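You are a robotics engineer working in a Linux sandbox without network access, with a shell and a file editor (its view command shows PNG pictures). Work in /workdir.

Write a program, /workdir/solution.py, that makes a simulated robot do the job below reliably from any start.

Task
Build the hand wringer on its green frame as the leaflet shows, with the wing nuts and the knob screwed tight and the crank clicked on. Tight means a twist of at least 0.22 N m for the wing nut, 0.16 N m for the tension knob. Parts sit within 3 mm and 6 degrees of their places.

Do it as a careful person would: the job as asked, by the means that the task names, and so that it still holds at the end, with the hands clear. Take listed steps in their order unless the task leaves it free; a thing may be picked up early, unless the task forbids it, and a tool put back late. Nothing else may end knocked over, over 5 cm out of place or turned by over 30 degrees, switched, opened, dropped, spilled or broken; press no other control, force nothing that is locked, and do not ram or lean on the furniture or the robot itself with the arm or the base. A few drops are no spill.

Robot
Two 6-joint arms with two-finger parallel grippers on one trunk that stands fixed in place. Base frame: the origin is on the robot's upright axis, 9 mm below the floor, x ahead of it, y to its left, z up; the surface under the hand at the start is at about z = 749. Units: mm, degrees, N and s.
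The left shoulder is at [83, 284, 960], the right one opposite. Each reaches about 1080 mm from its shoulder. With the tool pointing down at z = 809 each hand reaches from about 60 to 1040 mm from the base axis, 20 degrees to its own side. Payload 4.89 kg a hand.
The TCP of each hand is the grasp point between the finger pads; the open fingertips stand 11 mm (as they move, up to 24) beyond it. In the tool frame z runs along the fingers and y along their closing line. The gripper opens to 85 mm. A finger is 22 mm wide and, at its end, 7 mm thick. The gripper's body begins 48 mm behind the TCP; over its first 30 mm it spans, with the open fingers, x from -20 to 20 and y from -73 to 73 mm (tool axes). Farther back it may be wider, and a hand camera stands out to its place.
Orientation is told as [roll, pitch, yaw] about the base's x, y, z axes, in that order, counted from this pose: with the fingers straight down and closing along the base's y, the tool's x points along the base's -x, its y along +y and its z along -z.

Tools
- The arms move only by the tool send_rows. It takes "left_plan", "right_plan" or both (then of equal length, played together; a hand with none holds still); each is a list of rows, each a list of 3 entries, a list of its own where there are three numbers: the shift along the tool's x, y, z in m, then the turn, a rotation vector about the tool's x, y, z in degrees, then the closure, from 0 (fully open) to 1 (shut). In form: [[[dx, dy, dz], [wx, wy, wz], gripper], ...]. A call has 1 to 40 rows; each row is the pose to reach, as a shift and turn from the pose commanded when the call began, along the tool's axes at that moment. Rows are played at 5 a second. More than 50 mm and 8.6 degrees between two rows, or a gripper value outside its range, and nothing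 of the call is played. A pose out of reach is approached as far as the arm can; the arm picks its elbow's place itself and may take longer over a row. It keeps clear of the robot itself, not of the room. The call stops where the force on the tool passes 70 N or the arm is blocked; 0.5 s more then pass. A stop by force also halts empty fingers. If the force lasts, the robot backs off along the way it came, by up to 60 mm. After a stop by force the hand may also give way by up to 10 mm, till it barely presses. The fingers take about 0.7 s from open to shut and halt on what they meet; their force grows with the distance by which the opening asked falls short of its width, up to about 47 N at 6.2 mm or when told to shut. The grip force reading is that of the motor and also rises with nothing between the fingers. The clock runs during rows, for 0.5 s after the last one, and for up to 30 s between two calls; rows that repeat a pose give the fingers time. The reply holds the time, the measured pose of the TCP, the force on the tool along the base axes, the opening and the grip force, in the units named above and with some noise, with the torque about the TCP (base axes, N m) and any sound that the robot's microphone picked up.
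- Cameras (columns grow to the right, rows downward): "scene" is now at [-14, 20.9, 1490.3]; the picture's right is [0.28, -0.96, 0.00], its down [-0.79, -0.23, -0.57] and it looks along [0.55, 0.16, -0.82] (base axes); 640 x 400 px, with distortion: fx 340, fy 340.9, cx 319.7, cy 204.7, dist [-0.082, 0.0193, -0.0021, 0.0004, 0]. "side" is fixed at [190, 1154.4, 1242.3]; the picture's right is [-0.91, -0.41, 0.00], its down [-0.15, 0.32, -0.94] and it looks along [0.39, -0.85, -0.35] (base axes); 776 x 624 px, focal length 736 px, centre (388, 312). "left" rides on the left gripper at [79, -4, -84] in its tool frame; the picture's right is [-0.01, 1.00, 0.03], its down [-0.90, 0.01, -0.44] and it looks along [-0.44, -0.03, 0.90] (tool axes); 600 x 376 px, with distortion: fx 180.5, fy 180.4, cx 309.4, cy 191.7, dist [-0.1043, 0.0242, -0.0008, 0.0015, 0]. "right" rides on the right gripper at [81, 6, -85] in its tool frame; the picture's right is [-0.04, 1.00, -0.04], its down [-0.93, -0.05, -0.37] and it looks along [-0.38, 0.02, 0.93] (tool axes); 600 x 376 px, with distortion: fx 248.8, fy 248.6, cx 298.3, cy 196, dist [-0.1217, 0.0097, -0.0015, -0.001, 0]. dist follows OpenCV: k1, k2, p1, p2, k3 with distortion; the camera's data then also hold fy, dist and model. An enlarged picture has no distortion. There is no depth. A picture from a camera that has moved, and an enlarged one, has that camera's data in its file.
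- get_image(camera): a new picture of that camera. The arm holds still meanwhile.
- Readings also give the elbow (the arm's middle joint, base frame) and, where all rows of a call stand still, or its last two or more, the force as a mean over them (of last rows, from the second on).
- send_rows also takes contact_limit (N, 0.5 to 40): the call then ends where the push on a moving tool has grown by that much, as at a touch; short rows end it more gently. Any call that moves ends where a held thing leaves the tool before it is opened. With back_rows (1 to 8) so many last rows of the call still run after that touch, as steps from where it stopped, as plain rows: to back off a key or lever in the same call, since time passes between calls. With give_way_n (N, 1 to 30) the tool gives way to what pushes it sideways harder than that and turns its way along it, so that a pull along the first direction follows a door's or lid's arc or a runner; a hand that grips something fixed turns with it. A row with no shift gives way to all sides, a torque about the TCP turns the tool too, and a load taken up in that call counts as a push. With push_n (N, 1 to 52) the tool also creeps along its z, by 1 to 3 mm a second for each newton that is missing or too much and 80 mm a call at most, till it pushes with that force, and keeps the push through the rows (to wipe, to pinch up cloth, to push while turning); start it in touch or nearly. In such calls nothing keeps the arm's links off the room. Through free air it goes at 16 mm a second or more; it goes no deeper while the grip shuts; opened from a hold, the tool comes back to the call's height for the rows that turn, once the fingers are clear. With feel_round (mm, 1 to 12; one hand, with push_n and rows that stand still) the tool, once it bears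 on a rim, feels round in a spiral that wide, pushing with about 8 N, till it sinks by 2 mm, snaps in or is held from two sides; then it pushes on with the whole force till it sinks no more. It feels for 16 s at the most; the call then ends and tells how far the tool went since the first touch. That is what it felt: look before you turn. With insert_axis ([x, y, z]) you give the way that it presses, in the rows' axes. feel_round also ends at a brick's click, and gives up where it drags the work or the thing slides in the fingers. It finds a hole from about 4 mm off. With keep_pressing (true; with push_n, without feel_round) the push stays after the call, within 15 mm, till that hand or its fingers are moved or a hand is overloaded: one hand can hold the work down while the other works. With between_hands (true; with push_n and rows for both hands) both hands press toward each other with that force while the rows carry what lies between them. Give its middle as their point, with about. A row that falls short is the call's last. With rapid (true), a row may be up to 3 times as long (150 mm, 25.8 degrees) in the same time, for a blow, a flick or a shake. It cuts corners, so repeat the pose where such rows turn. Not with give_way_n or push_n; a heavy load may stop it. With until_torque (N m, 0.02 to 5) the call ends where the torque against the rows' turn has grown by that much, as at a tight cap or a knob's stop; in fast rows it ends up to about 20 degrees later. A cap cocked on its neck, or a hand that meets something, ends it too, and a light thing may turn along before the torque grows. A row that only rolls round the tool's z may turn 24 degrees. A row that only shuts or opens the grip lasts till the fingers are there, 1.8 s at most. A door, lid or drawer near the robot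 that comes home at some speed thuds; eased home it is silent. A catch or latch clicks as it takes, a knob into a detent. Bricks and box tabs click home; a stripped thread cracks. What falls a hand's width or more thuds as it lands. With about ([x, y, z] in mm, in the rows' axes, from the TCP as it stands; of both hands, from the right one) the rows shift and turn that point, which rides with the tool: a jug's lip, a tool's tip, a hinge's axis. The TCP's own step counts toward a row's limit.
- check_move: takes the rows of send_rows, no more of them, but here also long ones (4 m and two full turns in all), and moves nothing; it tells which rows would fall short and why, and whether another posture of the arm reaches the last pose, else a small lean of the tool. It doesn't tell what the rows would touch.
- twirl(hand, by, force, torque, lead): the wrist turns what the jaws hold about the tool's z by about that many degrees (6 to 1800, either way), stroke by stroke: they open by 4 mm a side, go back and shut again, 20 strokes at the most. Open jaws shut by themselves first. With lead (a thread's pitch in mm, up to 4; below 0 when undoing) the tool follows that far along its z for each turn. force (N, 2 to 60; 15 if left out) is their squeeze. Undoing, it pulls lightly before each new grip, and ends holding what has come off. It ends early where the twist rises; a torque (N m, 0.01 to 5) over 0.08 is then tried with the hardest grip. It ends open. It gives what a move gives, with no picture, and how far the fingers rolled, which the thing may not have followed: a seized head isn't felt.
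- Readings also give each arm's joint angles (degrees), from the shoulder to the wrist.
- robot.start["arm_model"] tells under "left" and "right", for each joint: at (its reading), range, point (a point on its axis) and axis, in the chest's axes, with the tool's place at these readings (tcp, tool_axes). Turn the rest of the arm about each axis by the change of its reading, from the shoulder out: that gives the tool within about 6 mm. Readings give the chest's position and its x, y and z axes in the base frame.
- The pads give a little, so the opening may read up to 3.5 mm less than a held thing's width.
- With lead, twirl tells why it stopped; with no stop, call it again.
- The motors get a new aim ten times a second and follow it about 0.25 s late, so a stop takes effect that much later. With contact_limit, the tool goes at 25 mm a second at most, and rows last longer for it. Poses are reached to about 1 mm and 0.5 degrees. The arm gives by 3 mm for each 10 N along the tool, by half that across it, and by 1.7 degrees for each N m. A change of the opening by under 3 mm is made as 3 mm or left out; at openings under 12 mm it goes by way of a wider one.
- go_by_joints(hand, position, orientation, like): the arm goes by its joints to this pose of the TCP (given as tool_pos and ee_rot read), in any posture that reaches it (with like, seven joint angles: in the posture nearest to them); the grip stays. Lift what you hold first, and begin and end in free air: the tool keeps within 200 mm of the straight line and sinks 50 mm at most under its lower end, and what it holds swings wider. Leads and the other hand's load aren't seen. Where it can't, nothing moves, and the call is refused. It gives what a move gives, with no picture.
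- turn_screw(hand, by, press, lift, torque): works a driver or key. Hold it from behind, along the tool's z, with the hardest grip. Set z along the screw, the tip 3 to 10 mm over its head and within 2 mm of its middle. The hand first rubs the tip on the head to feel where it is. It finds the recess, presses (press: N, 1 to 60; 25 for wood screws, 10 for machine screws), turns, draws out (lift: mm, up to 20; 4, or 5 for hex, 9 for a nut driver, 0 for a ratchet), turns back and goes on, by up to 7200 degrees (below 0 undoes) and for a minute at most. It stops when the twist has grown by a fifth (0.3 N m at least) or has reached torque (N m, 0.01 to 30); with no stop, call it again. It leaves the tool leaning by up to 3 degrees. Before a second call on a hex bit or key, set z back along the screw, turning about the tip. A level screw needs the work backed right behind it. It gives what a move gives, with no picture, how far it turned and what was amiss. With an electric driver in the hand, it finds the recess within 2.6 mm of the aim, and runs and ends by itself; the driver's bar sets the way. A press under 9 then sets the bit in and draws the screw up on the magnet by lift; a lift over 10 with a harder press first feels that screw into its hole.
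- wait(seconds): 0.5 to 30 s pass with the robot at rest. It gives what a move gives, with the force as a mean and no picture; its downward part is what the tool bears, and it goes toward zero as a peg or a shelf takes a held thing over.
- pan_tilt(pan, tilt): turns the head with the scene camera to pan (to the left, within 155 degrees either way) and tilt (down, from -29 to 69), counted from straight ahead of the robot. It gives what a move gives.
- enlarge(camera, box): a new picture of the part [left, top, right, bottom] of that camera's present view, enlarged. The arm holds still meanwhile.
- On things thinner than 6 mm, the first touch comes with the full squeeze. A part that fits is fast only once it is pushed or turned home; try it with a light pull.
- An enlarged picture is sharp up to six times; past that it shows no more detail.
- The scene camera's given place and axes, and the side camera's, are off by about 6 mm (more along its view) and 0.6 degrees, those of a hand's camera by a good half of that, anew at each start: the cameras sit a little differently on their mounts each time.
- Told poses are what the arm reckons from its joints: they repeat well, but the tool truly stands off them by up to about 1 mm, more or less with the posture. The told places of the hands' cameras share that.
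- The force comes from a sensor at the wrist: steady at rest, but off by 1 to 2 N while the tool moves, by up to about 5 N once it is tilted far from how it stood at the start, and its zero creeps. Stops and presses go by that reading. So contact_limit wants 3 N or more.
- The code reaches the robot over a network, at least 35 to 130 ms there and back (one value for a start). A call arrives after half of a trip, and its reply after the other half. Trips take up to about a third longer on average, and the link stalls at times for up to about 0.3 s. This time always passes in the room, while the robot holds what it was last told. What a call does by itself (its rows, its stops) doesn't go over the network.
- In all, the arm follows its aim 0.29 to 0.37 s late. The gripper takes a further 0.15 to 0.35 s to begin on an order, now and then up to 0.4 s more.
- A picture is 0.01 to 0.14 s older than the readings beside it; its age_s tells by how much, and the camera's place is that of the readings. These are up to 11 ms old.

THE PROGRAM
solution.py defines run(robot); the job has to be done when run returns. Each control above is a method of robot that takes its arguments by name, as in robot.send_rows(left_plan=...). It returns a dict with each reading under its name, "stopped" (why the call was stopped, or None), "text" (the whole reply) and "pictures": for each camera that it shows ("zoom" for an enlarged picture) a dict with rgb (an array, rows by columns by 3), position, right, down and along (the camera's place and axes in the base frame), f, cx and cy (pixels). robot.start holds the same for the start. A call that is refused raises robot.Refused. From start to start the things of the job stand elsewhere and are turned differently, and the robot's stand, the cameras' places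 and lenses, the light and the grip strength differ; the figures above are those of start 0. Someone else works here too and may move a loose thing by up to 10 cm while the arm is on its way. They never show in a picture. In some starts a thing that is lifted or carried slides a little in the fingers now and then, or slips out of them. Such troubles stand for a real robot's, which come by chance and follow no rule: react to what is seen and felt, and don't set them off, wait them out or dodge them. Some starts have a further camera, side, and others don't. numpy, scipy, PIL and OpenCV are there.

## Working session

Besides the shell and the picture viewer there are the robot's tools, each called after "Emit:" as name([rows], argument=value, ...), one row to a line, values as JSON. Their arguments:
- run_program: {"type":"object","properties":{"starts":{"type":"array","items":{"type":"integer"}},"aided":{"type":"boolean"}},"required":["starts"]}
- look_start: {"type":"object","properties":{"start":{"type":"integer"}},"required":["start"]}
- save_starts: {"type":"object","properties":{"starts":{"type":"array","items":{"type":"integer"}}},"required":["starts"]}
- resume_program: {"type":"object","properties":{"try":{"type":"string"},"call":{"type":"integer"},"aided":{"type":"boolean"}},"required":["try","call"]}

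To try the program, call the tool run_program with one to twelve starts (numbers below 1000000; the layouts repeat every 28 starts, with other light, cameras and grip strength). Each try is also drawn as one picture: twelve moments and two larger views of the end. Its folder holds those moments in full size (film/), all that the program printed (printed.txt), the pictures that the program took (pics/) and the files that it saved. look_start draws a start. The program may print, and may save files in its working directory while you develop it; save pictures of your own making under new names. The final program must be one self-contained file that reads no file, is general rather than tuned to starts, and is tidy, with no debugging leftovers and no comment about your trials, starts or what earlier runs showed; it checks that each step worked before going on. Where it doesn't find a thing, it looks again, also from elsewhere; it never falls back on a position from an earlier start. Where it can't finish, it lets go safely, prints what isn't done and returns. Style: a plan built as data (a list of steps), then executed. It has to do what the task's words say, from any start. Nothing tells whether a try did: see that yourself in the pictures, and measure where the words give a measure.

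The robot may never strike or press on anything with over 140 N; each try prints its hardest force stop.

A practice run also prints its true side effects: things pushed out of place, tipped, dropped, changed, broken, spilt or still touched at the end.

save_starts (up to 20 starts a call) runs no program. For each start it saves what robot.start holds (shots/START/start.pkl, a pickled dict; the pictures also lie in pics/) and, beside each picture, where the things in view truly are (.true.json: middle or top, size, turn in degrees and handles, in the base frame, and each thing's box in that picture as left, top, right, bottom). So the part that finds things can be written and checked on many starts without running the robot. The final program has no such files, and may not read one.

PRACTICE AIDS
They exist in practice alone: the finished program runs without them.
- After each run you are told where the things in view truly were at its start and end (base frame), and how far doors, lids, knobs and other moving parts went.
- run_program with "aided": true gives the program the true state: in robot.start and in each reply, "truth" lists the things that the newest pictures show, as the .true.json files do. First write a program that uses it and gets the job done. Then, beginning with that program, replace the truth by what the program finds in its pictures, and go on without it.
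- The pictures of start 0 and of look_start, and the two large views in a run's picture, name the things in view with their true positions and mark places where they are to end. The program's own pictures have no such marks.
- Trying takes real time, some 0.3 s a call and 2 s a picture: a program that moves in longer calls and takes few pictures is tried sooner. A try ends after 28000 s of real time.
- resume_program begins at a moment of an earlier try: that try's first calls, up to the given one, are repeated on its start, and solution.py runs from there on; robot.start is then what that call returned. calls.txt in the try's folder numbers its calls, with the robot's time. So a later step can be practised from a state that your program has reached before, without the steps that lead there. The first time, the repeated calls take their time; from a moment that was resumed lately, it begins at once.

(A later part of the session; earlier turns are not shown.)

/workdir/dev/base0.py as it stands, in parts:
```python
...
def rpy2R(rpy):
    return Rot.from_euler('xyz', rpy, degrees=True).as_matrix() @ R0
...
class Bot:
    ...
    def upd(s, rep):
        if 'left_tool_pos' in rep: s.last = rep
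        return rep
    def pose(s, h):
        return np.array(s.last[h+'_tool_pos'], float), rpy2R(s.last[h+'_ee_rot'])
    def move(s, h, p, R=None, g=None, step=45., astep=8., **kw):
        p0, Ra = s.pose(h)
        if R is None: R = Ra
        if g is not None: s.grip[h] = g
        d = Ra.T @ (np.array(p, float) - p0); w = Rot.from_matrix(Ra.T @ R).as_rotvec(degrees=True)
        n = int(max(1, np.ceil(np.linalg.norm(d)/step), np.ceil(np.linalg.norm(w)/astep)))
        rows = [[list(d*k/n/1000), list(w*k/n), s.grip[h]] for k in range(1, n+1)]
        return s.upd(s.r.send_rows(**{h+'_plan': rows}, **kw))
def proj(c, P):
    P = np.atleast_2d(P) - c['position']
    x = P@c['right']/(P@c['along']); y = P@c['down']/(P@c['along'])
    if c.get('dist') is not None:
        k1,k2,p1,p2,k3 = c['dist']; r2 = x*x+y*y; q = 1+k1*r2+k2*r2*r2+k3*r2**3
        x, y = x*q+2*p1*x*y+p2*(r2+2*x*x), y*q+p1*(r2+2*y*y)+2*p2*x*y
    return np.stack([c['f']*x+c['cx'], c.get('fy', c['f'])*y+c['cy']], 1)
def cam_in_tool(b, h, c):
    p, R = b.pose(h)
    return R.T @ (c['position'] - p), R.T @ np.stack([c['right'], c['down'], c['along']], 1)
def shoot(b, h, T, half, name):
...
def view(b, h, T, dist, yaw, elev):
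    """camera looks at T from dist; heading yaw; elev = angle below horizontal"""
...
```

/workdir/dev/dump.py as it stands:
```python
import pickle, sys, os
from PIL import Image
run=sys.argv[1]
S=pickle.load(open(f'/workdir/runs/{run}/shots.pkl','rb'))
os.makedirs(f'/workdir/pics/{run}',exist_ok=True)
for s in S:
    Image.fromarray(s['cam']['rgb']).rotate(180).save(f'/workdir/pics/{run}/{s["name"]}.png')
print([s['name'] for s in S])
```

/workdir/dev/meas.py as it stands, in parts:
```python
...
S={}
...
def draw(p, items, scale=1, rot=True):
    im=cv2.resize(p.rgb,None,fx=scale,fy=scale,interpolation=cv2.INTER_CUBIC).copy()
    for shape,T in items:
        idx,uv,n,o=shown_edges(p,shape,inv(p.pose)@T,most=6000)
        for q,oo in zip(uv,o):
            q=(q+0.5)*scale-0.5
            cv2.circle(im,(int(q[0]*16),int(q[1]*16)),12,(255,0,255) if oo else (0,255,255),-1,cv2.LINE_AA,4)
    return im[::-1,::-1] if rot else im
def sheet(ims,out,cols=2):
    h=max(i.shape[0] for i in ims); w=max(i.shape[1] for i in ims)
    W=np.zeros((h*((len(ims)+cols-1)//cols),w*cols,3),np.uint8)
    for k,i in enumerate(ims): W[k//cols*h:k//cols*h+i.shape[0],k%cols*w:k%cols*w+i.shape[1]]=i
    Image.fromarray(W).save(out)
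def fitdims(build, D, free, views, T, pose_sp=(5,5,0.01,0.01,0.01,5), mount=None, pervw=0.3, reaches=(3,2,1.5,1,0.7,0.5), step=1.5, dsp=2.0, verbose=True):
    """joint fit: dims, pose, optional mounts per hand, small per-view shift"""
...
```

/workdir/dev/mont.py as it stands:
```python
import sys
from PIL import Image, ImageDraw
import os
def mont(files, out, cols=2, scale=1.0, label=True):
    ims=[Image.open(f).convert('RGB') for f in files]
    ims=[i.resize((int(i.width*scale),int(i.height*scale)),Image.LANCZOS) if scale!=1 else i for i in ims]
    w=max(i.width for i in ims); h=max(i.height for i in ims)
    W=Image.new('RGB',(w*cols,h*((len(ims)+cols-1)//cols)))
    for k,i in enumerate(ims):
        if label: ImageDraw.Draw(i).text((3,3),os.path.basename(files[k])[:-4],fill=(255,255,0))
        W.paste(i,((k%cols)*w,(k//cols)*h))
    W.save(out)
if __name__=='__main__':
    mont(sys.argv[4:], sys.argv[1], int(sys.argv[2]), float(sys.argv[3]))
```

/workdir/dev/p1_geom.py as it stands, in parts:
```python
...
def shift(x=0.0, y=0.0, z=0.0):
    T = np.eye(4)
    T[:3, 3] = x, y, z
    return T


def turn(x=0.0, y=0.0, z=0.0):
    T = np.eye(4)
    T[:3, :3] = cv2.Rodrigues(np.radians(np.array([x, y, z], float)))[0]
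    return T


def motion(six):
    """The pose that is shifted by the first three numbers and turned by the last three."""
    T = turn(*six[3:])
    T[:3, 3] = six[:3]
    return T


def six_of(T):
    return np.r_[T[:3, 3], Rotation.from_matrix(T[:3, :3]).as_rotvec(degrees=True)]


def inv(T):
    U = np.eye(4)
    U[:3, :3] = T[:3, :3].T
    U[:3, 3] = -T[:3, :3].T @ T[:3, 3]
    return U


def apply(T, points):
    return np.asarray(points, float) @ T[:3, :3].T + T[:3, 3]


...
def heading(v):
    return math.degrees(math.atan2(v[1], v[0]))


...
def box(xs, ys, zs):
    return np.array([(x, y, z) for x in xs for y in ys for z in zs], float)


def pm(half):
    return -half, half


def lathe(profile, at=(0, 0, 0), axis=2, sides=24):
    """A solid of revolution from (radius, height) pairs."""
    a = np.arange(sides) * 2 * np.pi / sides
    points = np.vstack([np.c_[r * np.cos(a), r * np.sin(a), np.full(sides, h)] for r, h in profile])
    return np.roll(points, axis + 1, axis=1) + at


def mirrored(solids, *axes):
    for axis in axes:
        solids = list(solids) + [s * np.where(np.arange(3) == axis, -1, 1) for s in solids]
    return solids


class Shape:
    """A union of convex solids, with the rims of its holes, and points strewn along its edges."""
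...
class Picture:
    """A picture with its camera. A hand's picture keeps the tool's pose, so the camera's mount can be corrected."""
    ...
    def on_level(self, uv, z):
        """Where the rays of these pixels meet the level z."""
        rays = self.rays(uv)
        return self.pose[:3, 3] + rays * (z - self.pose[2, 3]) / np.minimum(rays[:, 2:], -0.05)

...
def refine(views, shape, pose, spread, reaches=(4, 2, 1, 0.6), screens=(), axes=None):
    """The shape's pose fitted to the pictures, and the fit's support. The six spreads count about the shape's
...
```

View /workdir/pics/m.png

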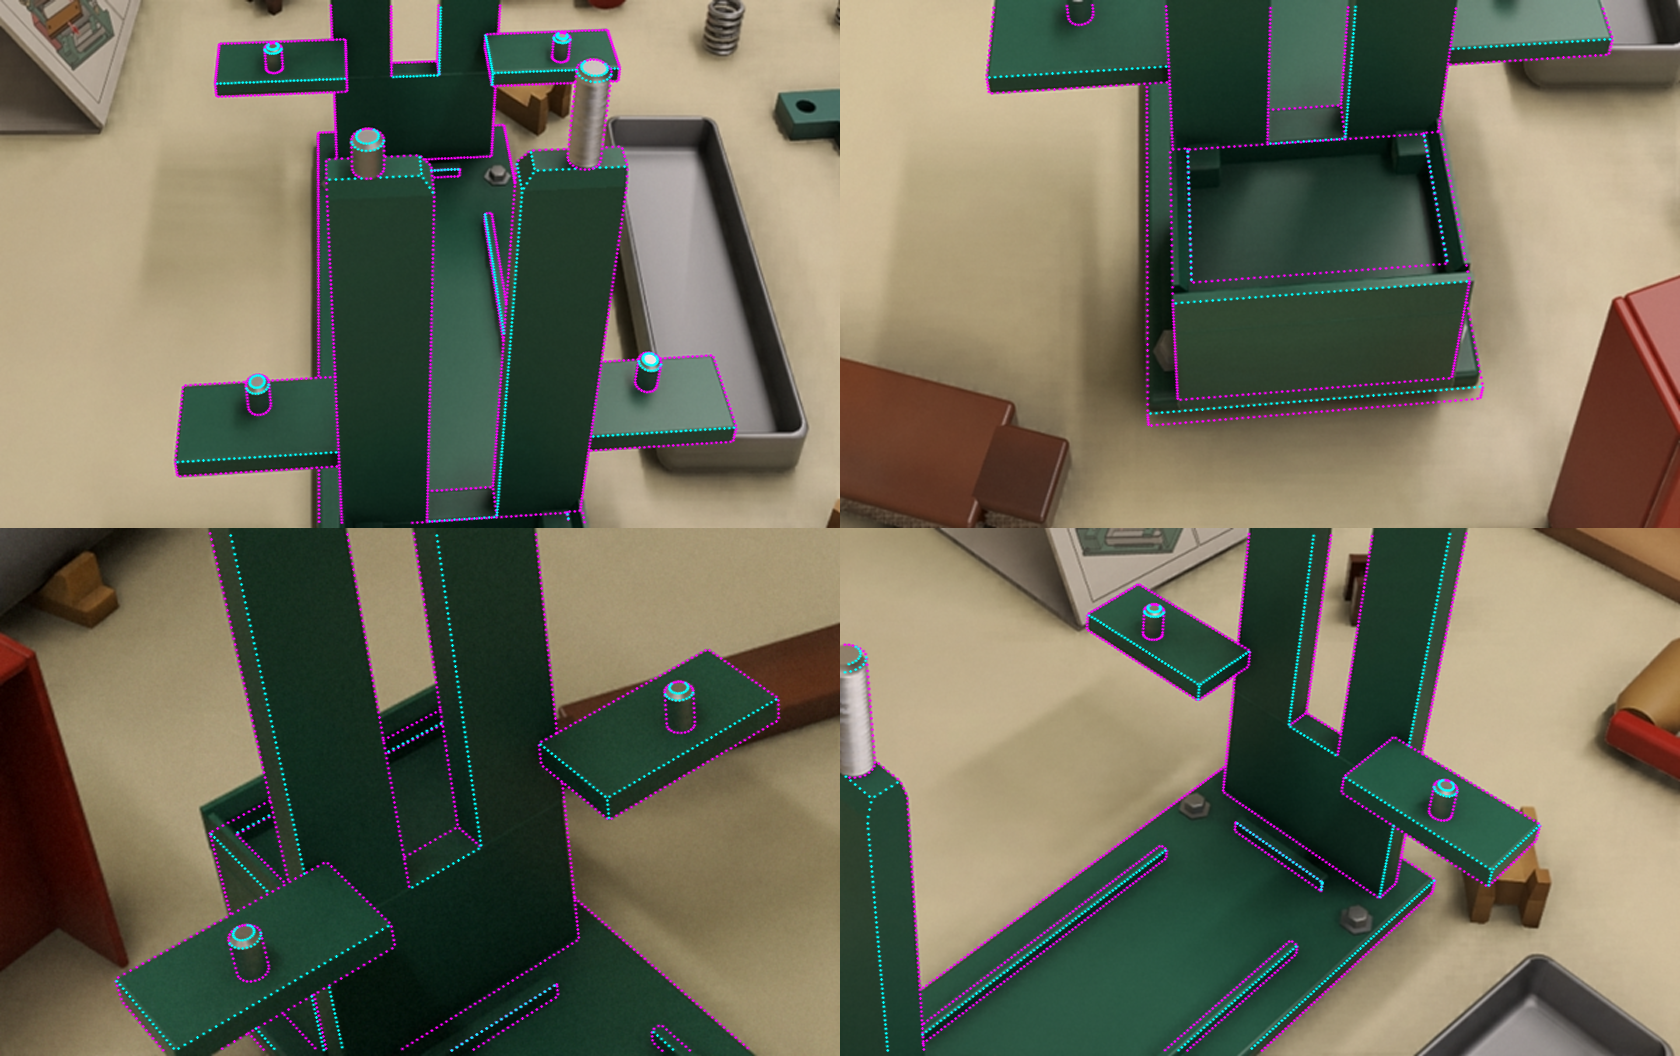

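```bash
cd /workdir/dev && cat > m_parts.py <<'EOF'
from meas import *
import sys
_,TF,_,mount=pickle.load(open('frame_fit.pkl','rb'))
for p in S.values(): p.pose=p.told@motion(mount[p.hand])
G=lambda d:type('G',(),d)
def ring(r,at,axis=2,sign=1): return lathe([(r,0)],at,axis), sign*np.eye(3)[axis]
# local axes for blocks: x across frame (36), y along frame (23)
def pale(d):
    g=G(d)
    so=[box(pm(g.cx),pm(g.gy),(0,g.h))]+mirrored([box(pm(g.x),(g.gy,g.y),(0,g.h))],1)
    so+=mirrored([np.vstack([box((g.hx,g.x),(g.gy,g.y),(g.h,)),box((g.hx2,g.x),(g.gy2,g.y),(g.H,))])],0,1)
    return so,[]
def dark(d):
    g=G(d)
    so=[box(pm(g.cx),pm(g.gy),(g.h,g.H))]+mirrored([box(pm(g.x),(g.gy,g.y),(g.h,g.H))],1)
    so+=mirrored([np.vstack([box((g.hx,g.x),(g.gy,g.y),(g.h,)),box((g.hx2,g.x),(g.gy2,g.y),(0,))])],0,1)
    so+=[lathe([(g.r,g.H),(g.r,g.pz-g.c),(g.r-g.c,g.pz)])]
    return so,[]
def spring(d):
    g=G(d); return [lathe([(g.r,g.z0),(g.r,g.H)])],[ring(g.ri,(0,0,g.H))]
def nut(d):  # axis z, wings along x
    g=G(d)
    w=np.array([(x,y,z) for x,z in ((g.x0,g.z0),(g.x1,g.z0),(g.X,g.z1),(g.X,g.H),(g.x2,g.H),(g.x0,g.z3)) for y in pm(g.t)])
    return [lathe([(g.r,0),(g.r,g.h)])]+mirrored([w],0),[ring(g.ri,(0,0,0),2,-1),ring(g.ri,(0,0,g.h))]
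def knob(d): # axis z, tip at 0
    g=G(d)
    return [lathe([(g.r-1,0),(g.r,1),(g.r,g.L)]),np.vstack([lathe([(g.R,g.z1),(g.R,g.H)],sides=6),lathe([(g.rc,g.L)],sides=6)])],[]
def crank(d): # hub axis y (socket mouth at y=0, back at -hl), arm along x
    g=G(d)
    return [lathe([(g.r,0),(g.r,-g.hl)],axis=1),box((0,g.al),(-g.a1,-g.a0),pm(g.aw)),lathe([(g.r0,-g.a1),(g.R,-g.h1),(g.R,-g.h2),(g.r3,-g.h3)],(g.L,0,0),1)],[(np.array([(g.s,0,g.s),(g.s,0,-g.s),(-g.s,0,-g.s),(-g.s,0,g.s)]),np.array([0,1.,0]))]
def stand(d):
    g=G(d); return [box(pm(g.A),pm(g.A),(0,g.h)),box(pm(g.a),pm(g.a),(g.h,g.H))],[ring(g.r,(0,0,g.H))]
def board(d):
    g=G(d); return [box(pm(g.x),pm(g.y),(0,g.H))],[ring(g.r,(g.hx,s*g.hy,g.H)) for s in (1,-1)]
def bar(d):
    g=G(d); return [box(pm(g.x),pm(g.y),(0,g.H))]+mirrored([box(pm(g.tx),(g.y,g.ty),(0,g.H))],1),[]
def bridge(d):
    g=G(d); return [box(pm(g.x),pm(g.y0),(0,g.H)),lathe([(g.br,g.H),(g.br,g.bh)])]+mirrored([box(pm(g.X),(g.y0,g.y1),(0,g.H))],1),[ring(g.r,(a*g.hx,s*g.hy,g.H)) for s in (1,-1) for a in (1,-1)]+[ring(g.r2,(0,0,g.bh))]
def pan(d):
    g=G(d); so=mirrored([box((g.x-g.t,g.x),pm(g.y-3),(0,g.H))],0)+mirrored([box(pm(g.x-3),(g.y-g.t,g.y),(0,g.H))],1)+[box(pm(g.x-g.t),pm(g.y-g.t),(0,2))]
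    return so,[]
def guard(d): # back wall at +y
    g=G(d); return [box(pm(g.x),(g.y-g.t,g.y),(0,g.H)),box(pm(g.x-g.t),(-g.y,g.y-g.t),(g.H-g.t,g.H))]+mirrored([box((g.x-g.t,g.x),(-g.y,g.y-g.t),(0,g.H))],0),[]
def roller(d,sq=False): # axis y, gear at +y
    g=G(d); so=[lathe([(g.R-g.c,-g.L),(g.R,-g.L+g.c),(g.R,g.L-g.c),(g.R-g.c,g.L)],axis=1),lathe([(g.r,-g.e),(g.r,g.g0)],axis=1),lathe([(g.gr,g.g0),(g.gr,g.g1)],axis=1)]
    if sq: so+=[apply(turn(y=g.ang*10),box(pm(g.s),(-g.sq,-g.e),pm(g.s)))]
    return so,[]
V=lambda *pre:[p for n,p in S.items() if n.split('_')[0] in pre]
flat=(5,5,0.7,.01,.01,10)
J=dict(
pale=(pale,dict(cx=10,gy=5.5,h=13,x=18,y=11.5,hx=10,hx2=12,gy2=6.5,H=23),V('pale'),shift(546,84,749)@turn(z=33+90),flat),
dark=(dark,dict(cx=10,gy=5.5,h=10,x=18,y=11.5,hx=10,hx2=11,gy2=7.5,H=24,r=5,pz=34,c=2),V('dark'),shift(657,-34,749)@turn(z=129+90),flat),
spring=(spring,dict(r=9,z0=1,H=27,ri=6),V('spring'),shift(432,54,749),(5,5,.5,.01,.01,.01)),
nut=(nut,dict(x0=6,x1=9,z0=2,X=20,z1=13,H=22,x2=14,z3=10,t=2,r=9,h=11,ri=4),V('nut'),shift(448,-109,758)@turn(z=-13)@turn(x=90)@shift(z=-11),(5,5,1,5,5,10)),
board=(board,dict(x=26,y=97,H=12,r=4.5,hx=0,hy=82),V('board'),shift(596,-159,749)@turn(z=80),flat),
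bar=(bar,dict(x=15,y=98,H=12,tx=9,ty=115),V('bar','barend'),shift(812,331,749)@turn(z=66),flat),
bridge=(bridge,dict(x=14,y0=93,y1=116.5,X=36,H=12,br=13,bh=20,r=5,hx=26,hy=105,r2=6),V('bridge')[:2],shift(398,227,749)@turn(z=-5),flat),
pan=(pan,dict(x=26,y=86,t=2,H=22),V('pan'),shift(509,210,749)@turn(z=-10),flat),
guard=(guard,dict(x=32,y=15,t=2.5,H=108),V('guard'),shift(552,415,749)@turn(z=7),flat),
white=(roller,dict(R=23,c=2,L=90,r=9.5,e=120,g0=123,g1=133,gr=25),V('gear','sq','rollers'),shift(699,664,780)@turn(z=103)@shift(y=-6.5),(5,5,2,1,.01,3)),
grey=(lambda d:roller(d,True),dict(R=23,c=2,L=90,r=9.5,e=120,g0=123,g1=133,gr=25,s=6,sq=140,ang=0),V('gear','sq','rollers'),shift(727,588,780)@turn(z=103)@shift(y=3.5),(5,5,2,1,.01,3)),
)
def onz(name,u,v,z):
    p=S[name]; return p.on_level(np.array([[p.width-1-u,p.height-1-v]],float),z)[0]
a=onz('crank_0_88',197,315,762); b=onz('crank_0_88',275,317,762); c=onz('crank_0_88',370,136,762)
J['crank']=(crank,dict(r=13,hl=24,al=64,a0=14,a1=23,aw=7,r0=8,R=13,h1=33,h2=73,h3=80,r3=8,L=56,s=6),V('crank'),shift(*a)@turn(z=heading(a-b)-90),(5,5,1,3,3,10))
a=onz('knob_50_50',84,249,765); b=onz('knob_0_88',267,125,765)
J['knob']=(knob,dict(r=5,L=44,R=19,z1=49,H=60,rc=7),V('knob'),shift(*a)@turn(z=heading(b-a))@turn(y=90)@turn(z=30),(5,5,3,5,5,10))
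a=onz('rest_0_88',289,192,779); b=onz('rest_0_88',215,88,779)
J['stand']=(stand,dict(A=25,a=20,h=4,H=30,r=5.5),V('rest'),shift(a[0],a[1],749)@turn(z=heading(b-a)-45),flat)
if __name__=='__main__':
    ims=[]
    for k in sys.argv[2:]:
        f,D,v,T,sp=J[k]; print('==',k)
        D,T,c=fitdims(f,D,[],v,T,sp,reaches=(5,3,2),pervw=.5,verbose=False)
        D,T,c=fitdims(f,D,list(D),v,T,sp,reaches=(3,2,2,1.5,1,.7,.5),pervw=.3,step=1 if k not in('grey','white') else 2)
        sh=Shape(*f(D),step=1.2)
        p=v[int(sys.argv[1])%len(v)]; old=p.pose; p.pose=c[p.name]; ims.append(draw(p,[(sh,T)])); p.pose=old
    sheet(ims,'/workdir/pics/m.png',3)
EOF
python3 m_parts.py 1 pale dark spring nut board bar bridge pan guard grey crank knob; 
```

```text
== pale
cx=9.95 gy=5.72 h=13.84 x=17.97 y=11.72 hx=10.24 hx2=11.74 gy2=7.14 H=22.82
rms px 0.22 pose [545.89  84.01 750.    -0.    -0.   123.33]
== dark
cx=9.96 gy=5.68 h=8.87(±0.2) x=17.97 y=11.70 hx=10.33(±0.2) hx2=11.91 gy2=7.05 H=22.94 r=5.20 pz=33.93 c=2.00
rms px 0.29 pose [ 656.49  -34.48  749.36    0.     -0.   -140.78]
== spring
r=9.36 z0=0.88(±0.6) H=26.23(±0.6) ri=7.23
rms px 0.58 pose [431.22  53.56 749.05   0.    -0.    -0.  ]
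== nut
x0=5.91(±1.0) x1=11.48 z0=1.77 X=19.67 z1=12.00 H=21.19 x2=12.80 z3=10.06(±1.7) t=1.76 r=8.97 h=10.97 ri=3.84
rms px 0.4 pose [449.38 -98.16 758.5   89.69 -10.49  -9.78]
== board
x=25.95 y=97.13 H=11.36 r=4.22 hx=-0.16 hy=82.08
rms px 0.22 pose [ 595.58 -159.02  749.38   -0.      0.     79.88]
== bar
x=14.99 y=98.34(±0.2) H=8.61 tx=9.68 ty=115.22(±0.2)
rms px 0.24 pose [812.61 330.96 749.5    0.     0.    66.39]
== bridge
x=13.85 y0=93.67(±0.2) y1=116.37(±0.2) X=35.91 H=11.64 br=13.05 bh=19.97(±0.2) r=4.75 hx=25.96 hy=104.94(±0.2) r2=6.58
rms px 0.26 pose [398.05 226.74 749.59   0.     0.    -4.7 ]
== pan
x=25.40 y=85.51 t=1.28 H=21.68
rms px 0.34 pose [ 5.0851e+02  2.0939e+02  7.4866e+02  0.0000e+00  1.0000e-02 -1.0330e+01]
== guard
x=31.79 y=14.75 t=2.55 H=107.49
rms px 0.41 pose [552.19 415.17 749.16   0.     0.     6.85]
== grey
R=23.09 c=2.04 L=91.57 r=9.82 e=120.61 g0=120.53 g1=132.43 gr=25.91 s=5.53 sq=138.90 ang=0.19
rms px 0.27 pose [7.2272e+02 5.8750e+02 7.8013e+02 2.0000e-02 2.0000e-02 1.0343e+02]
== crank
r=12.65 hl=23.43 al=65.55(±0.2) a0=12.17 a1=21.73 aw=4.70 r0=8.78 R=12.99 h1=32.05(±0.3) h2=76.07(±0.2) h3=81.89 r3=9.01 L=57.95 s=5.84
rms px 0.37 pose [ 4.8046e+02  1.1130e+01  7.6327e+02  3.4000e-01  3.0000e-02 -4.2400e+00]
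== knob
r=4.77 L=44.56 R=20.07 z1=49.02 H=60.50 rc=10.64(±0.3)
rms px 0.63 pose [ 3.1703e+02 -1.6840e+01  7.6886e+02  1.2810e+01  8.9110e+01  7.6000e-01]
```

View /workdir/pics/m.png

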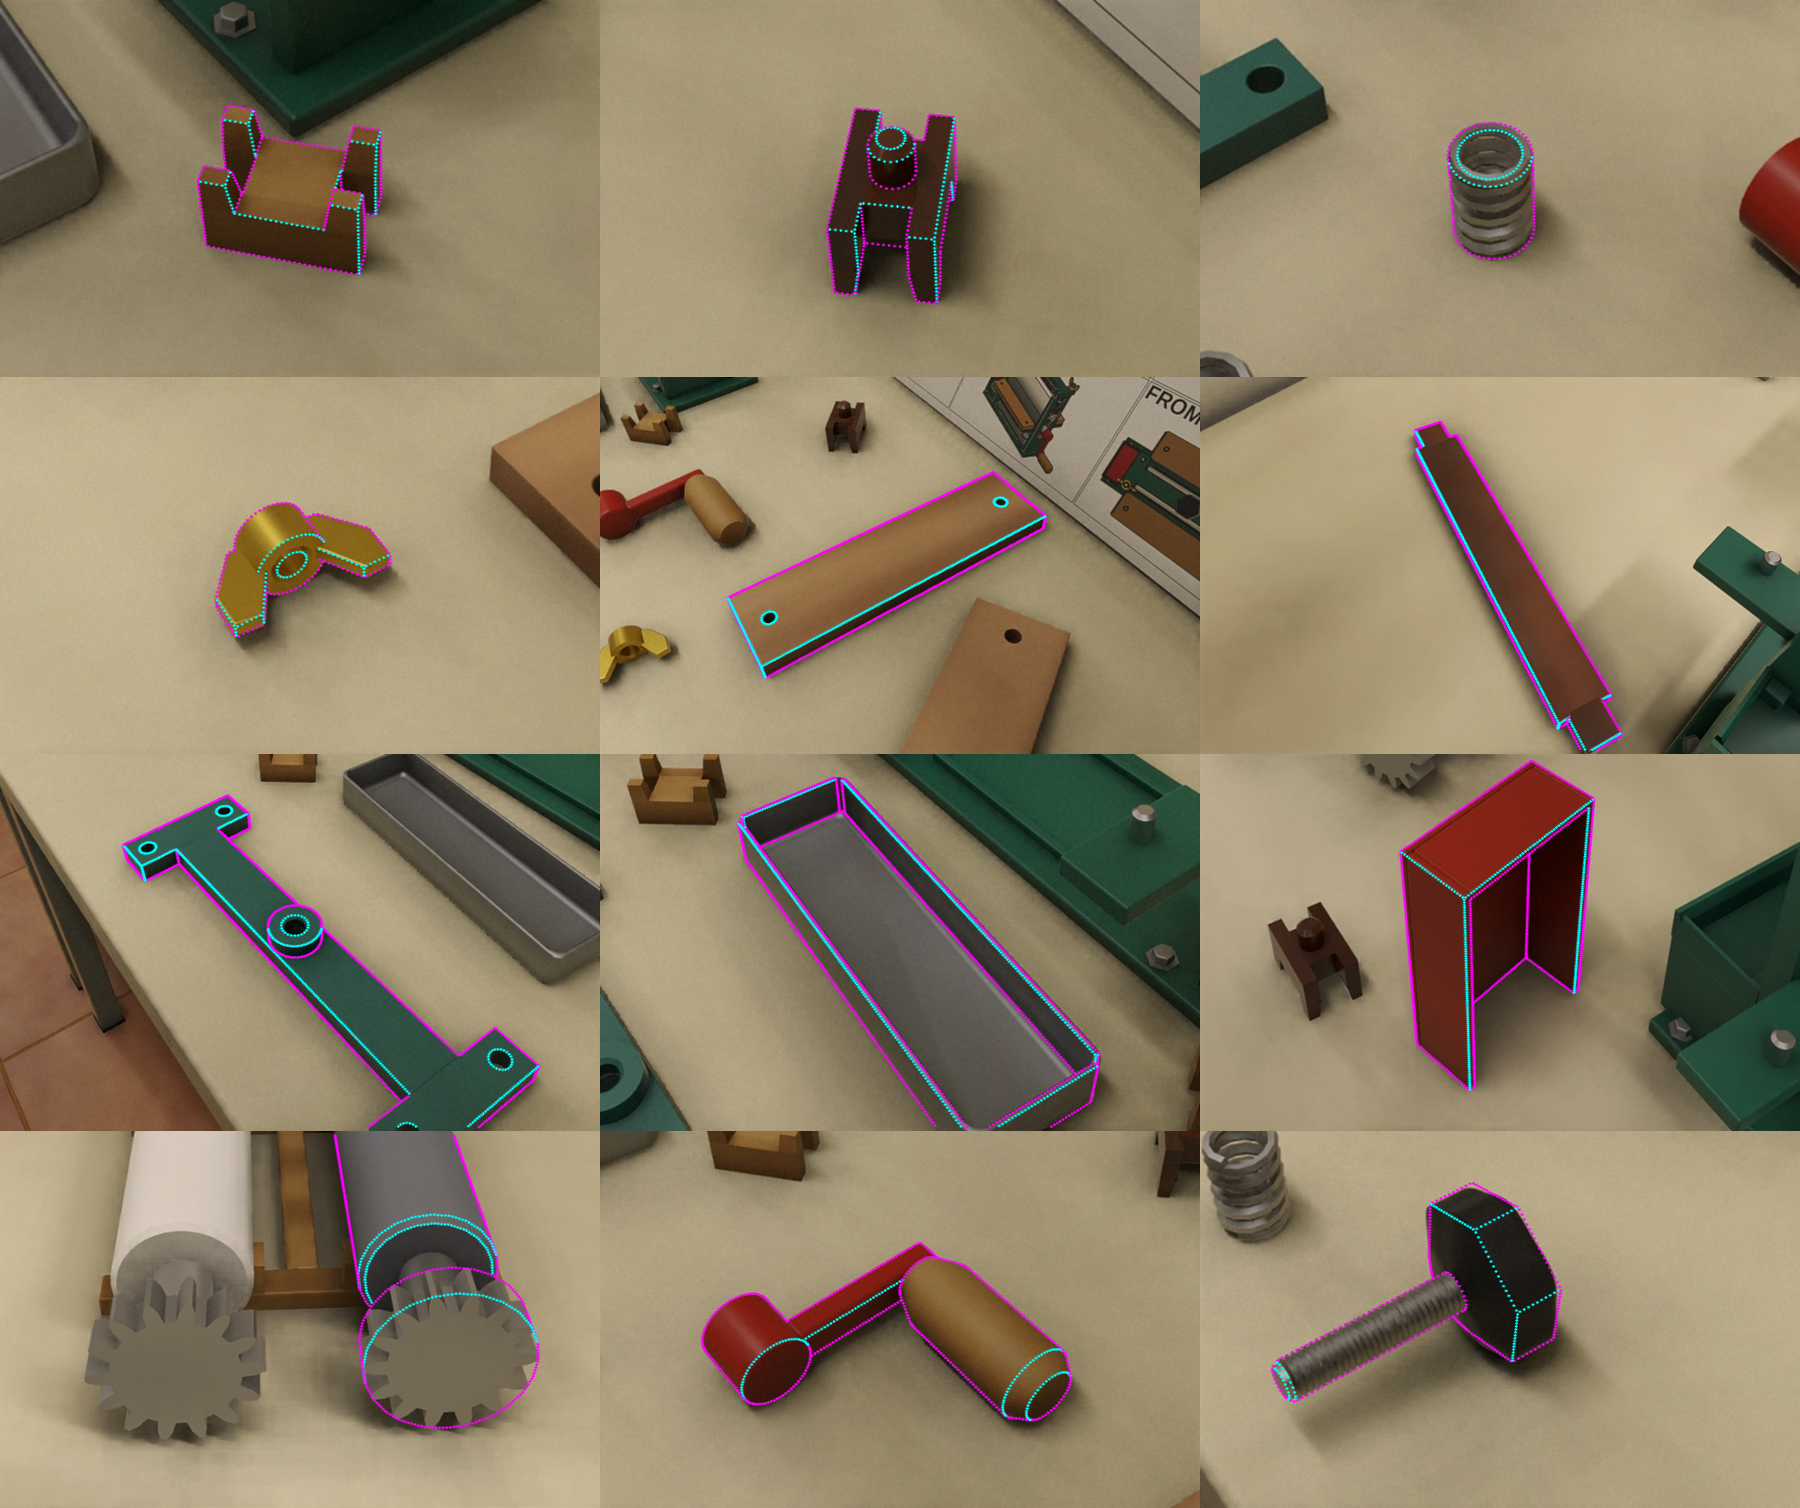

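```bash
cd /workdir
cat dev/base0.py > solution.py; cat >> solution.py <<'EOF'
def scn(b, T, half, name):
    c = b.scene
    uv = proj(c, T)[0]; d = np.linalg.norm(np.array(T)-c['position']); H, W = c['rgb'].shape[:2]
    hh = min(max(half*c['f']/d, H/12),H/2); hw = hh*W/H
    u = np.clip(uv[0], hw, W-hw); v = np.clip(uv[1], hh, H-hh)
    z = b.r.enlarge(camera='scene', box=[int(u-hw), int(v-hh), int(u+hw), int(v+hh)])['pictures']['zoom']
    p,R=b.pose('left')
    b.shots.append(dict(name=name, hand='scene', p=p, R=R, cam=z, gap=b.last['left_finger_gap']))
def run(robot):
    b = Bot(robot); b.shots = []
    b.mount = {h: cam_in_tool(b, h, robot.start['pictures'][h]) for h in ('left','right')}
    c=b.scene=robot.start['pictures']['scene']
    def at(u,v,z):
        xy=cv2.undistortPoints(np.array([[[(u-c['cx'])/c['f'],(v-c['cy'])/c['f']]]]),np.eye(3),c['dist'])[0,0]
        d=c['along']+c['right']*xy[0]+c['down']*xy[1]; return c['position']+d*(z-c['position'][2])/d[2]
    st=at(444,300,755); so=at(238,195,790); print(st,so)
    for yaw,el in ((0,88),(50,45),(-40,45)):
        view(b,'right',st,300,yaw,el); shoot(b,'right',st,45,f'stand_{yaw}_{el}')
    b.move('right',[450,-450,1143],rpy2R([0,0,0]))
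    for yaw,el in ((-90,75),(-50,55),(-130,55),(-10,60)):
        view(b,'left',so,330,yaw,el); shoot(b,'left',so,45,f'sock_{yaw}_{el}')
    P=[450,150,1100]
    b.move('left',[500,400,1150],rpy2R([0,0,0]))
    robot.pan_tilt(pan=18,tilt=30); b.scene=robot.get_image(camera='scene')['pictures']['scene']
    for yaw,g in ((180-40,0),(180-40,0.39),(90+18,0.39),(18,0.39),(18,0.75),(18,1.0)):
        b.move('left',P,rpy2R([0,0,yaw]),g); b.move('left',P,rpy2R([0,0,yaw]),g); r=b.move('left',P,rpy2R([0,0,yaw]),g)
        print(g,r['left_finger_gap'],r['left_finger_force'])
        scn(b,np.array(P)+[0,0,90],130,f'grip_{yaw}_{g}')
        p,R=b.pose('left')
        b.shots.append(dict(name=f'own_{yaw}_{g}',hand='left',p=p,R=R,gap=r['left_finger_gap'],cam=robot.get_image(camera='left')['pictures']['left']))
    for g in (0.9,0.8,0.7,0.6,0.5,0.4,0.3,0.2,0.1,0.05,0):
        r=b.upd(robot.send_rows(left_plan=[[[0,0,0],[0,0,0],g]])); print(g,r['left_finger_gap'],r['left_finger_force'],r['clock'])
    print(robot.check_move(left_plan=[[[-0.6,0,0],[0,0,0],0]]))
    pickle.dump(b.shots, open('shots.pkl','wb'))
EOF
```

```text
(no output)
```

Emit:
run_program(starts=[3])

```text
start 3: the program ran to its end; ended at 77 s after 71 calls; force stops 0; side effects: none; picture: runs/007_start3/film.png
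truly, at the start (base frame, mm): drip pan middle [489.0, 112.0, 748.0], turned 98.0 degrees; pale bearing block middle [647.0, 363.0, 749.0], turned -135.0 degrees; dark bearing block middle [618.0, -83.0, 754.0], turned -19.0 degrees; coil spring middle [370.0, -363.0, 751.0], turned 18.0 degrees; feed board middle [582.0, -194.0, 743.0], turned -9.0 degrees; pale bearing block middle [336.0, -43.0, 749.0], turned -142.0 degrees; dark bearing block middle [355.0, -146.0, 754.0], turned -43.0 degrees; coil spring middle [395.0, -231.0, 751.0], turned 116.0 degrees; feed board middle [520.0, -265.0, 743.0], turned -11.0 degrees; grey roller middle [679.0, 473.0, 768.0], turned 75.0 degrees; white roller middle [682.0, 555.0, 768.0], turned 74.0 degrees; pressure bar middle [674.0, 198.0, 743.0], turned 95.0 degrees; top bridge middle [372.0, 162.0, 747.0], turned -98.0 degrees; gear guard middle [484.0, 397.0, 791.0], turned -139.0 degrees; wing nut middle [485.0, 536.0, 746.0], turned 6.0 degrees; wing nut middle [433.0, 8.0, 746.0], turned 97.0 degrees
truly, at the end (base frame, mm): drip pan middle [489.0, 112.0, 748.0], turned 98.0 degrees; pale bearing block middle [647.0, 363.0, 749.0], turned -135.0 degrees; dark bearing block middle [618.0, -83.0, 754.0], turned -19.0 degrees; coil spring middle [370.0, -363.0, 751.0], turned 18.0 degrees; feed board middle [582.0, -194.0, 743.0], turned -9.0 degrees; pale bearing block middle [336.0, -43.0, 749.0], turned -142.0 degrees; dark bearing block middle [355.0, -146.0, 754.0], turned -43.0 degrees; coil spring middle [395.0, -231.0, 751.0], turned 116.0 degrees; feed board middle [520.0, -265.0, 743.0], turned -11.0 degrees; grey roller middle [679.0, 473.0, 768.0], turned 75.0 degrees; white roller middle [682.0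, 555.0, 768.0], turned 74.0 degrees; pressure bar middle [674.0, 198.0, 743.0], turned 95.0 degrees; top bridge middle [372.0, 162.0, 747.0], turned -98.0 degrees; gear guard middle [484.0, 397.0, 791.0], turned -139.0 degrees; wing nut middle [485.0, 536.0, 746.0], turned 6.0 degrees; wing nut middle [433.0, 8.0, 746.0], turned 97.0 degrees
[ 309.7777778  -263.61700589  755.        ] [547.37190202 293.3351354  790.        ]
view right [ 309.7777778  -263.61700589  755.        ] 50 45 None 45.80875957786644
view right [ 309.7777778  -263.61700589  755.        ] -40 45 None 131.03661071573487
0 85.2 0.0
0.39 52.4 0.0
0.39 52.4 0.0
0.39 52.4 0.2
0.75 21.1 0.1
1.0 0.0 26.6
0.9 7.9 0.1 63.9
0.8 16.8 0.1 65.2
0.7 25.9 0.1 66.6
0.6 34.0 0.0 67.7
0.5 42.8 0.1 68.9
0.4 50.9 0.1 70.2
0.3 60.0 0.1 71.6
0.2 68.0 0.0 72.9
0.1 76.8 0.0 74.3
0.05 80.8 0.0 75.7
0 84.8 0.2 77.0
{'stopped': None, 'text': 'left hand would fall short: row 1 (row 1: joint 3 at its end (1 is at the shoulder); short by 144.0 mm and 0.0 degrees; no clear posture reaches the last pose from here)', 'left hand would fall short': 'row 1 (row 1: joint 3 at its end (1 is at the shoulder); short by 144.0 mm and 0.0 degrees; no clear posture reaches the last pose from here)', 'pictures': {}}
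```

```bash
cd /workdir; python3 dev/dump.py 007_start3; P=pics/007_start3; python3 - <<'EOF'
from PIL import Image
import glob
for f in glob.glob('/workdir/pics/007_start3/grip*'): Image.open(f).rotate(180).save(f)
EOF
python3 dev/mont.py pics/m.png 3 0.95 $P/stand_*.png $P/sock_{-90_75,-50_55,-130_55}.png $P/grip_{140_0,108_0.39,18_0.39}.png
```

```text
['stand_0_88', 'stand_50_45', 'stand_-40_45', 'sock_-90_75', 'sock_-50_55', 'sock_-130_55', 'sock_-10_60', 'grip_140_0', 'own_140_0', 'grip_140_0.39', 'own_140_0.39', 'grip_108_0.39', 'own_108_0.39', 'grip_18_0.39', 'own_18_0.39', 'grip_18_0.75', 'own_18_0.75', 'grip_18_1.0', 'own_18_1.0']
```

View /workdir/pics/m.png

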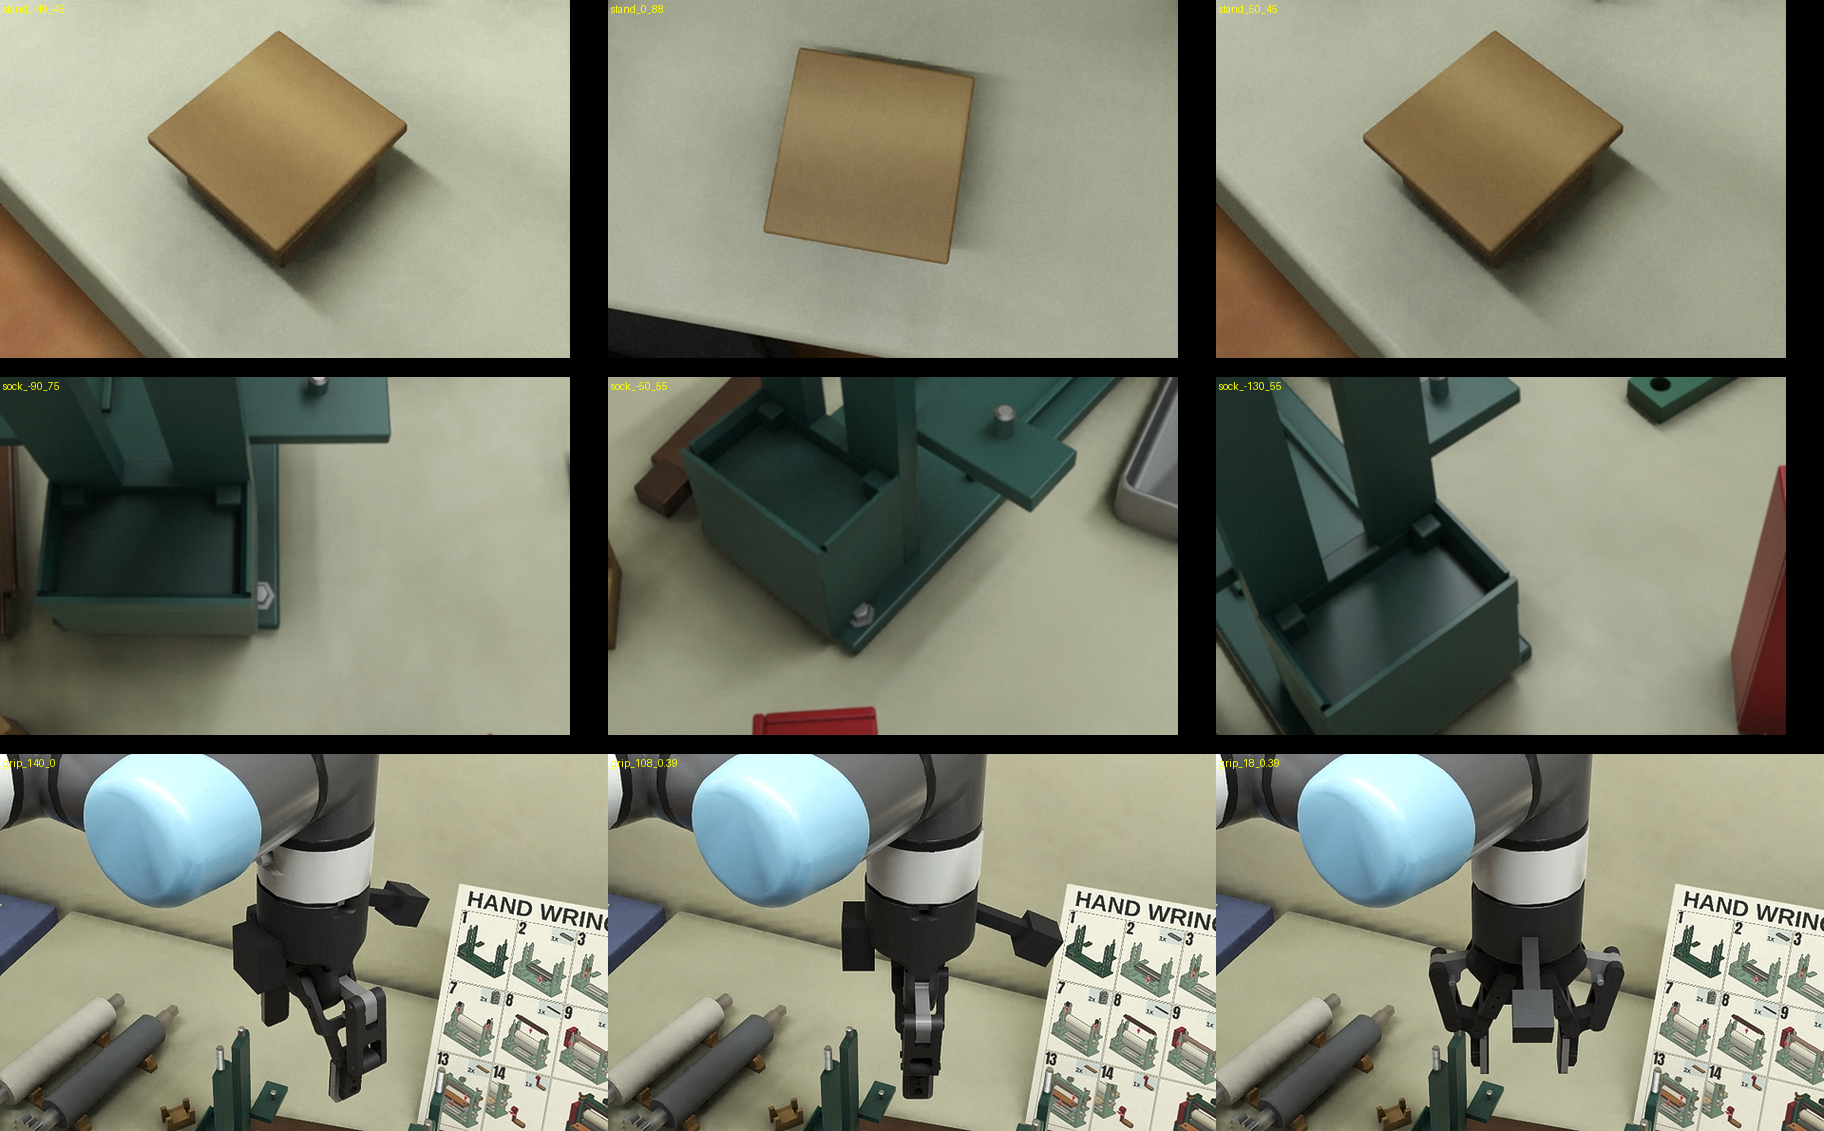

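```bash
cd /workdir/dev
cat > m_grip.py <<'EOF'
from meas import *
G=lambda d:type('G',(),d)
L=pickle.load(open('/workdir/runs/007_start3/shots.pkl','rb'))
for s in L:
    p=Picture(s['cam']); p.hand='left'; p.name=s['name']; p.told=p.pose.copy(); p.gap=s.get('gap'); T=shift(*s['p']); T[:3,:3]=s['R']; p.toolT=T; S[s['name']]=p
def tip(gap): return 11+math.sqrt(57.5**2-(37-(85-gap)/2)**2)-44
def slab(half,pts): return np.array([(x,y,z) for y,z in pts for x in pm(half)],float)
def gripper(gap):
    y,t=gap/2,tip(gap); a=math.asin(37/57.5)-math.asin((37-(85-gap)/2)/57.5)
    dy,dz=30.6+31.5*math.cos(a)+3.75*math.sin(a),-83.5+31.5*math.sin(a)-3.75*math.cos(a)
    f=[box(pm(11),(y,y+7),(t-37.5,t)),
       slab(7.5,[(y+7,t-18),(y+13,t-20),(y+14,t-38),(y+7,t-38)]),
       slab(13.5,[(y+3,t-39),(y+14,t-36),(y+30,t-46),(dy+6,dz),(dy+3,dz-6),(dy-6,dz-4),(y+3,t-48)]),
       slab(19.5,[(y+2,t-42),(y+9,t-38),(y+14,t-44),(19,-82),(8,-77)]),
       slab(7,[(25,-90),(dy+3,dz-6),(dy,dz+6),(25,-78)])]
    return mirrored(f,1)+[np.vstack([box(pm(15),pm(22),(-65,)),lathe([(37.5,-100),(37.5,-142)])]),lathe([(39,-142),(39,-190)]),box((-60,-38),pm(24),(-145,-90))]
if __name__=='__main__':
    ims=[]
    for n in ('grip_18_0.39','grip_108_0.39','grip_140_0'):
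        p=S[n]; sh=Shape(gripper(p.gap),step=2)
        T,su=refine([p],sh,p.toolT,(8,8,8,.01,.01,.01),reaches=(12,8,5,3,2,1)); print(six_of(inv(p.toolT)@T).round(1),su)
        ims.append(draw(p,[(sh,T)],2.2,False)[200:,450:1050])
    sheet(ims,'/workdir/pics/m.png',3)
    ims=[]
    for n in ('own_140_0','own_18_0.39','own_18_0.75'):
        p=S[n]; sh=Shape(gripper(p.gap),step=1)
        ims.append(draw(p,[(sh,p.toolT)],2.5,False)[400:,350:1150])
    sheet(ims,'/workdir/pics/m2.png',2)
EOF
python3 m_grip.py
```

```text
[ 4.8 -4.3 -4.1  0.   0.   0. ] 0.4116968734401625
[ 5.2 -4.   0.1  0.   0.   0. ] 0.3973867178308203
[ 1.   6.6 -4.9 -0.   0.  -0. ] 0.38333603274156797
```

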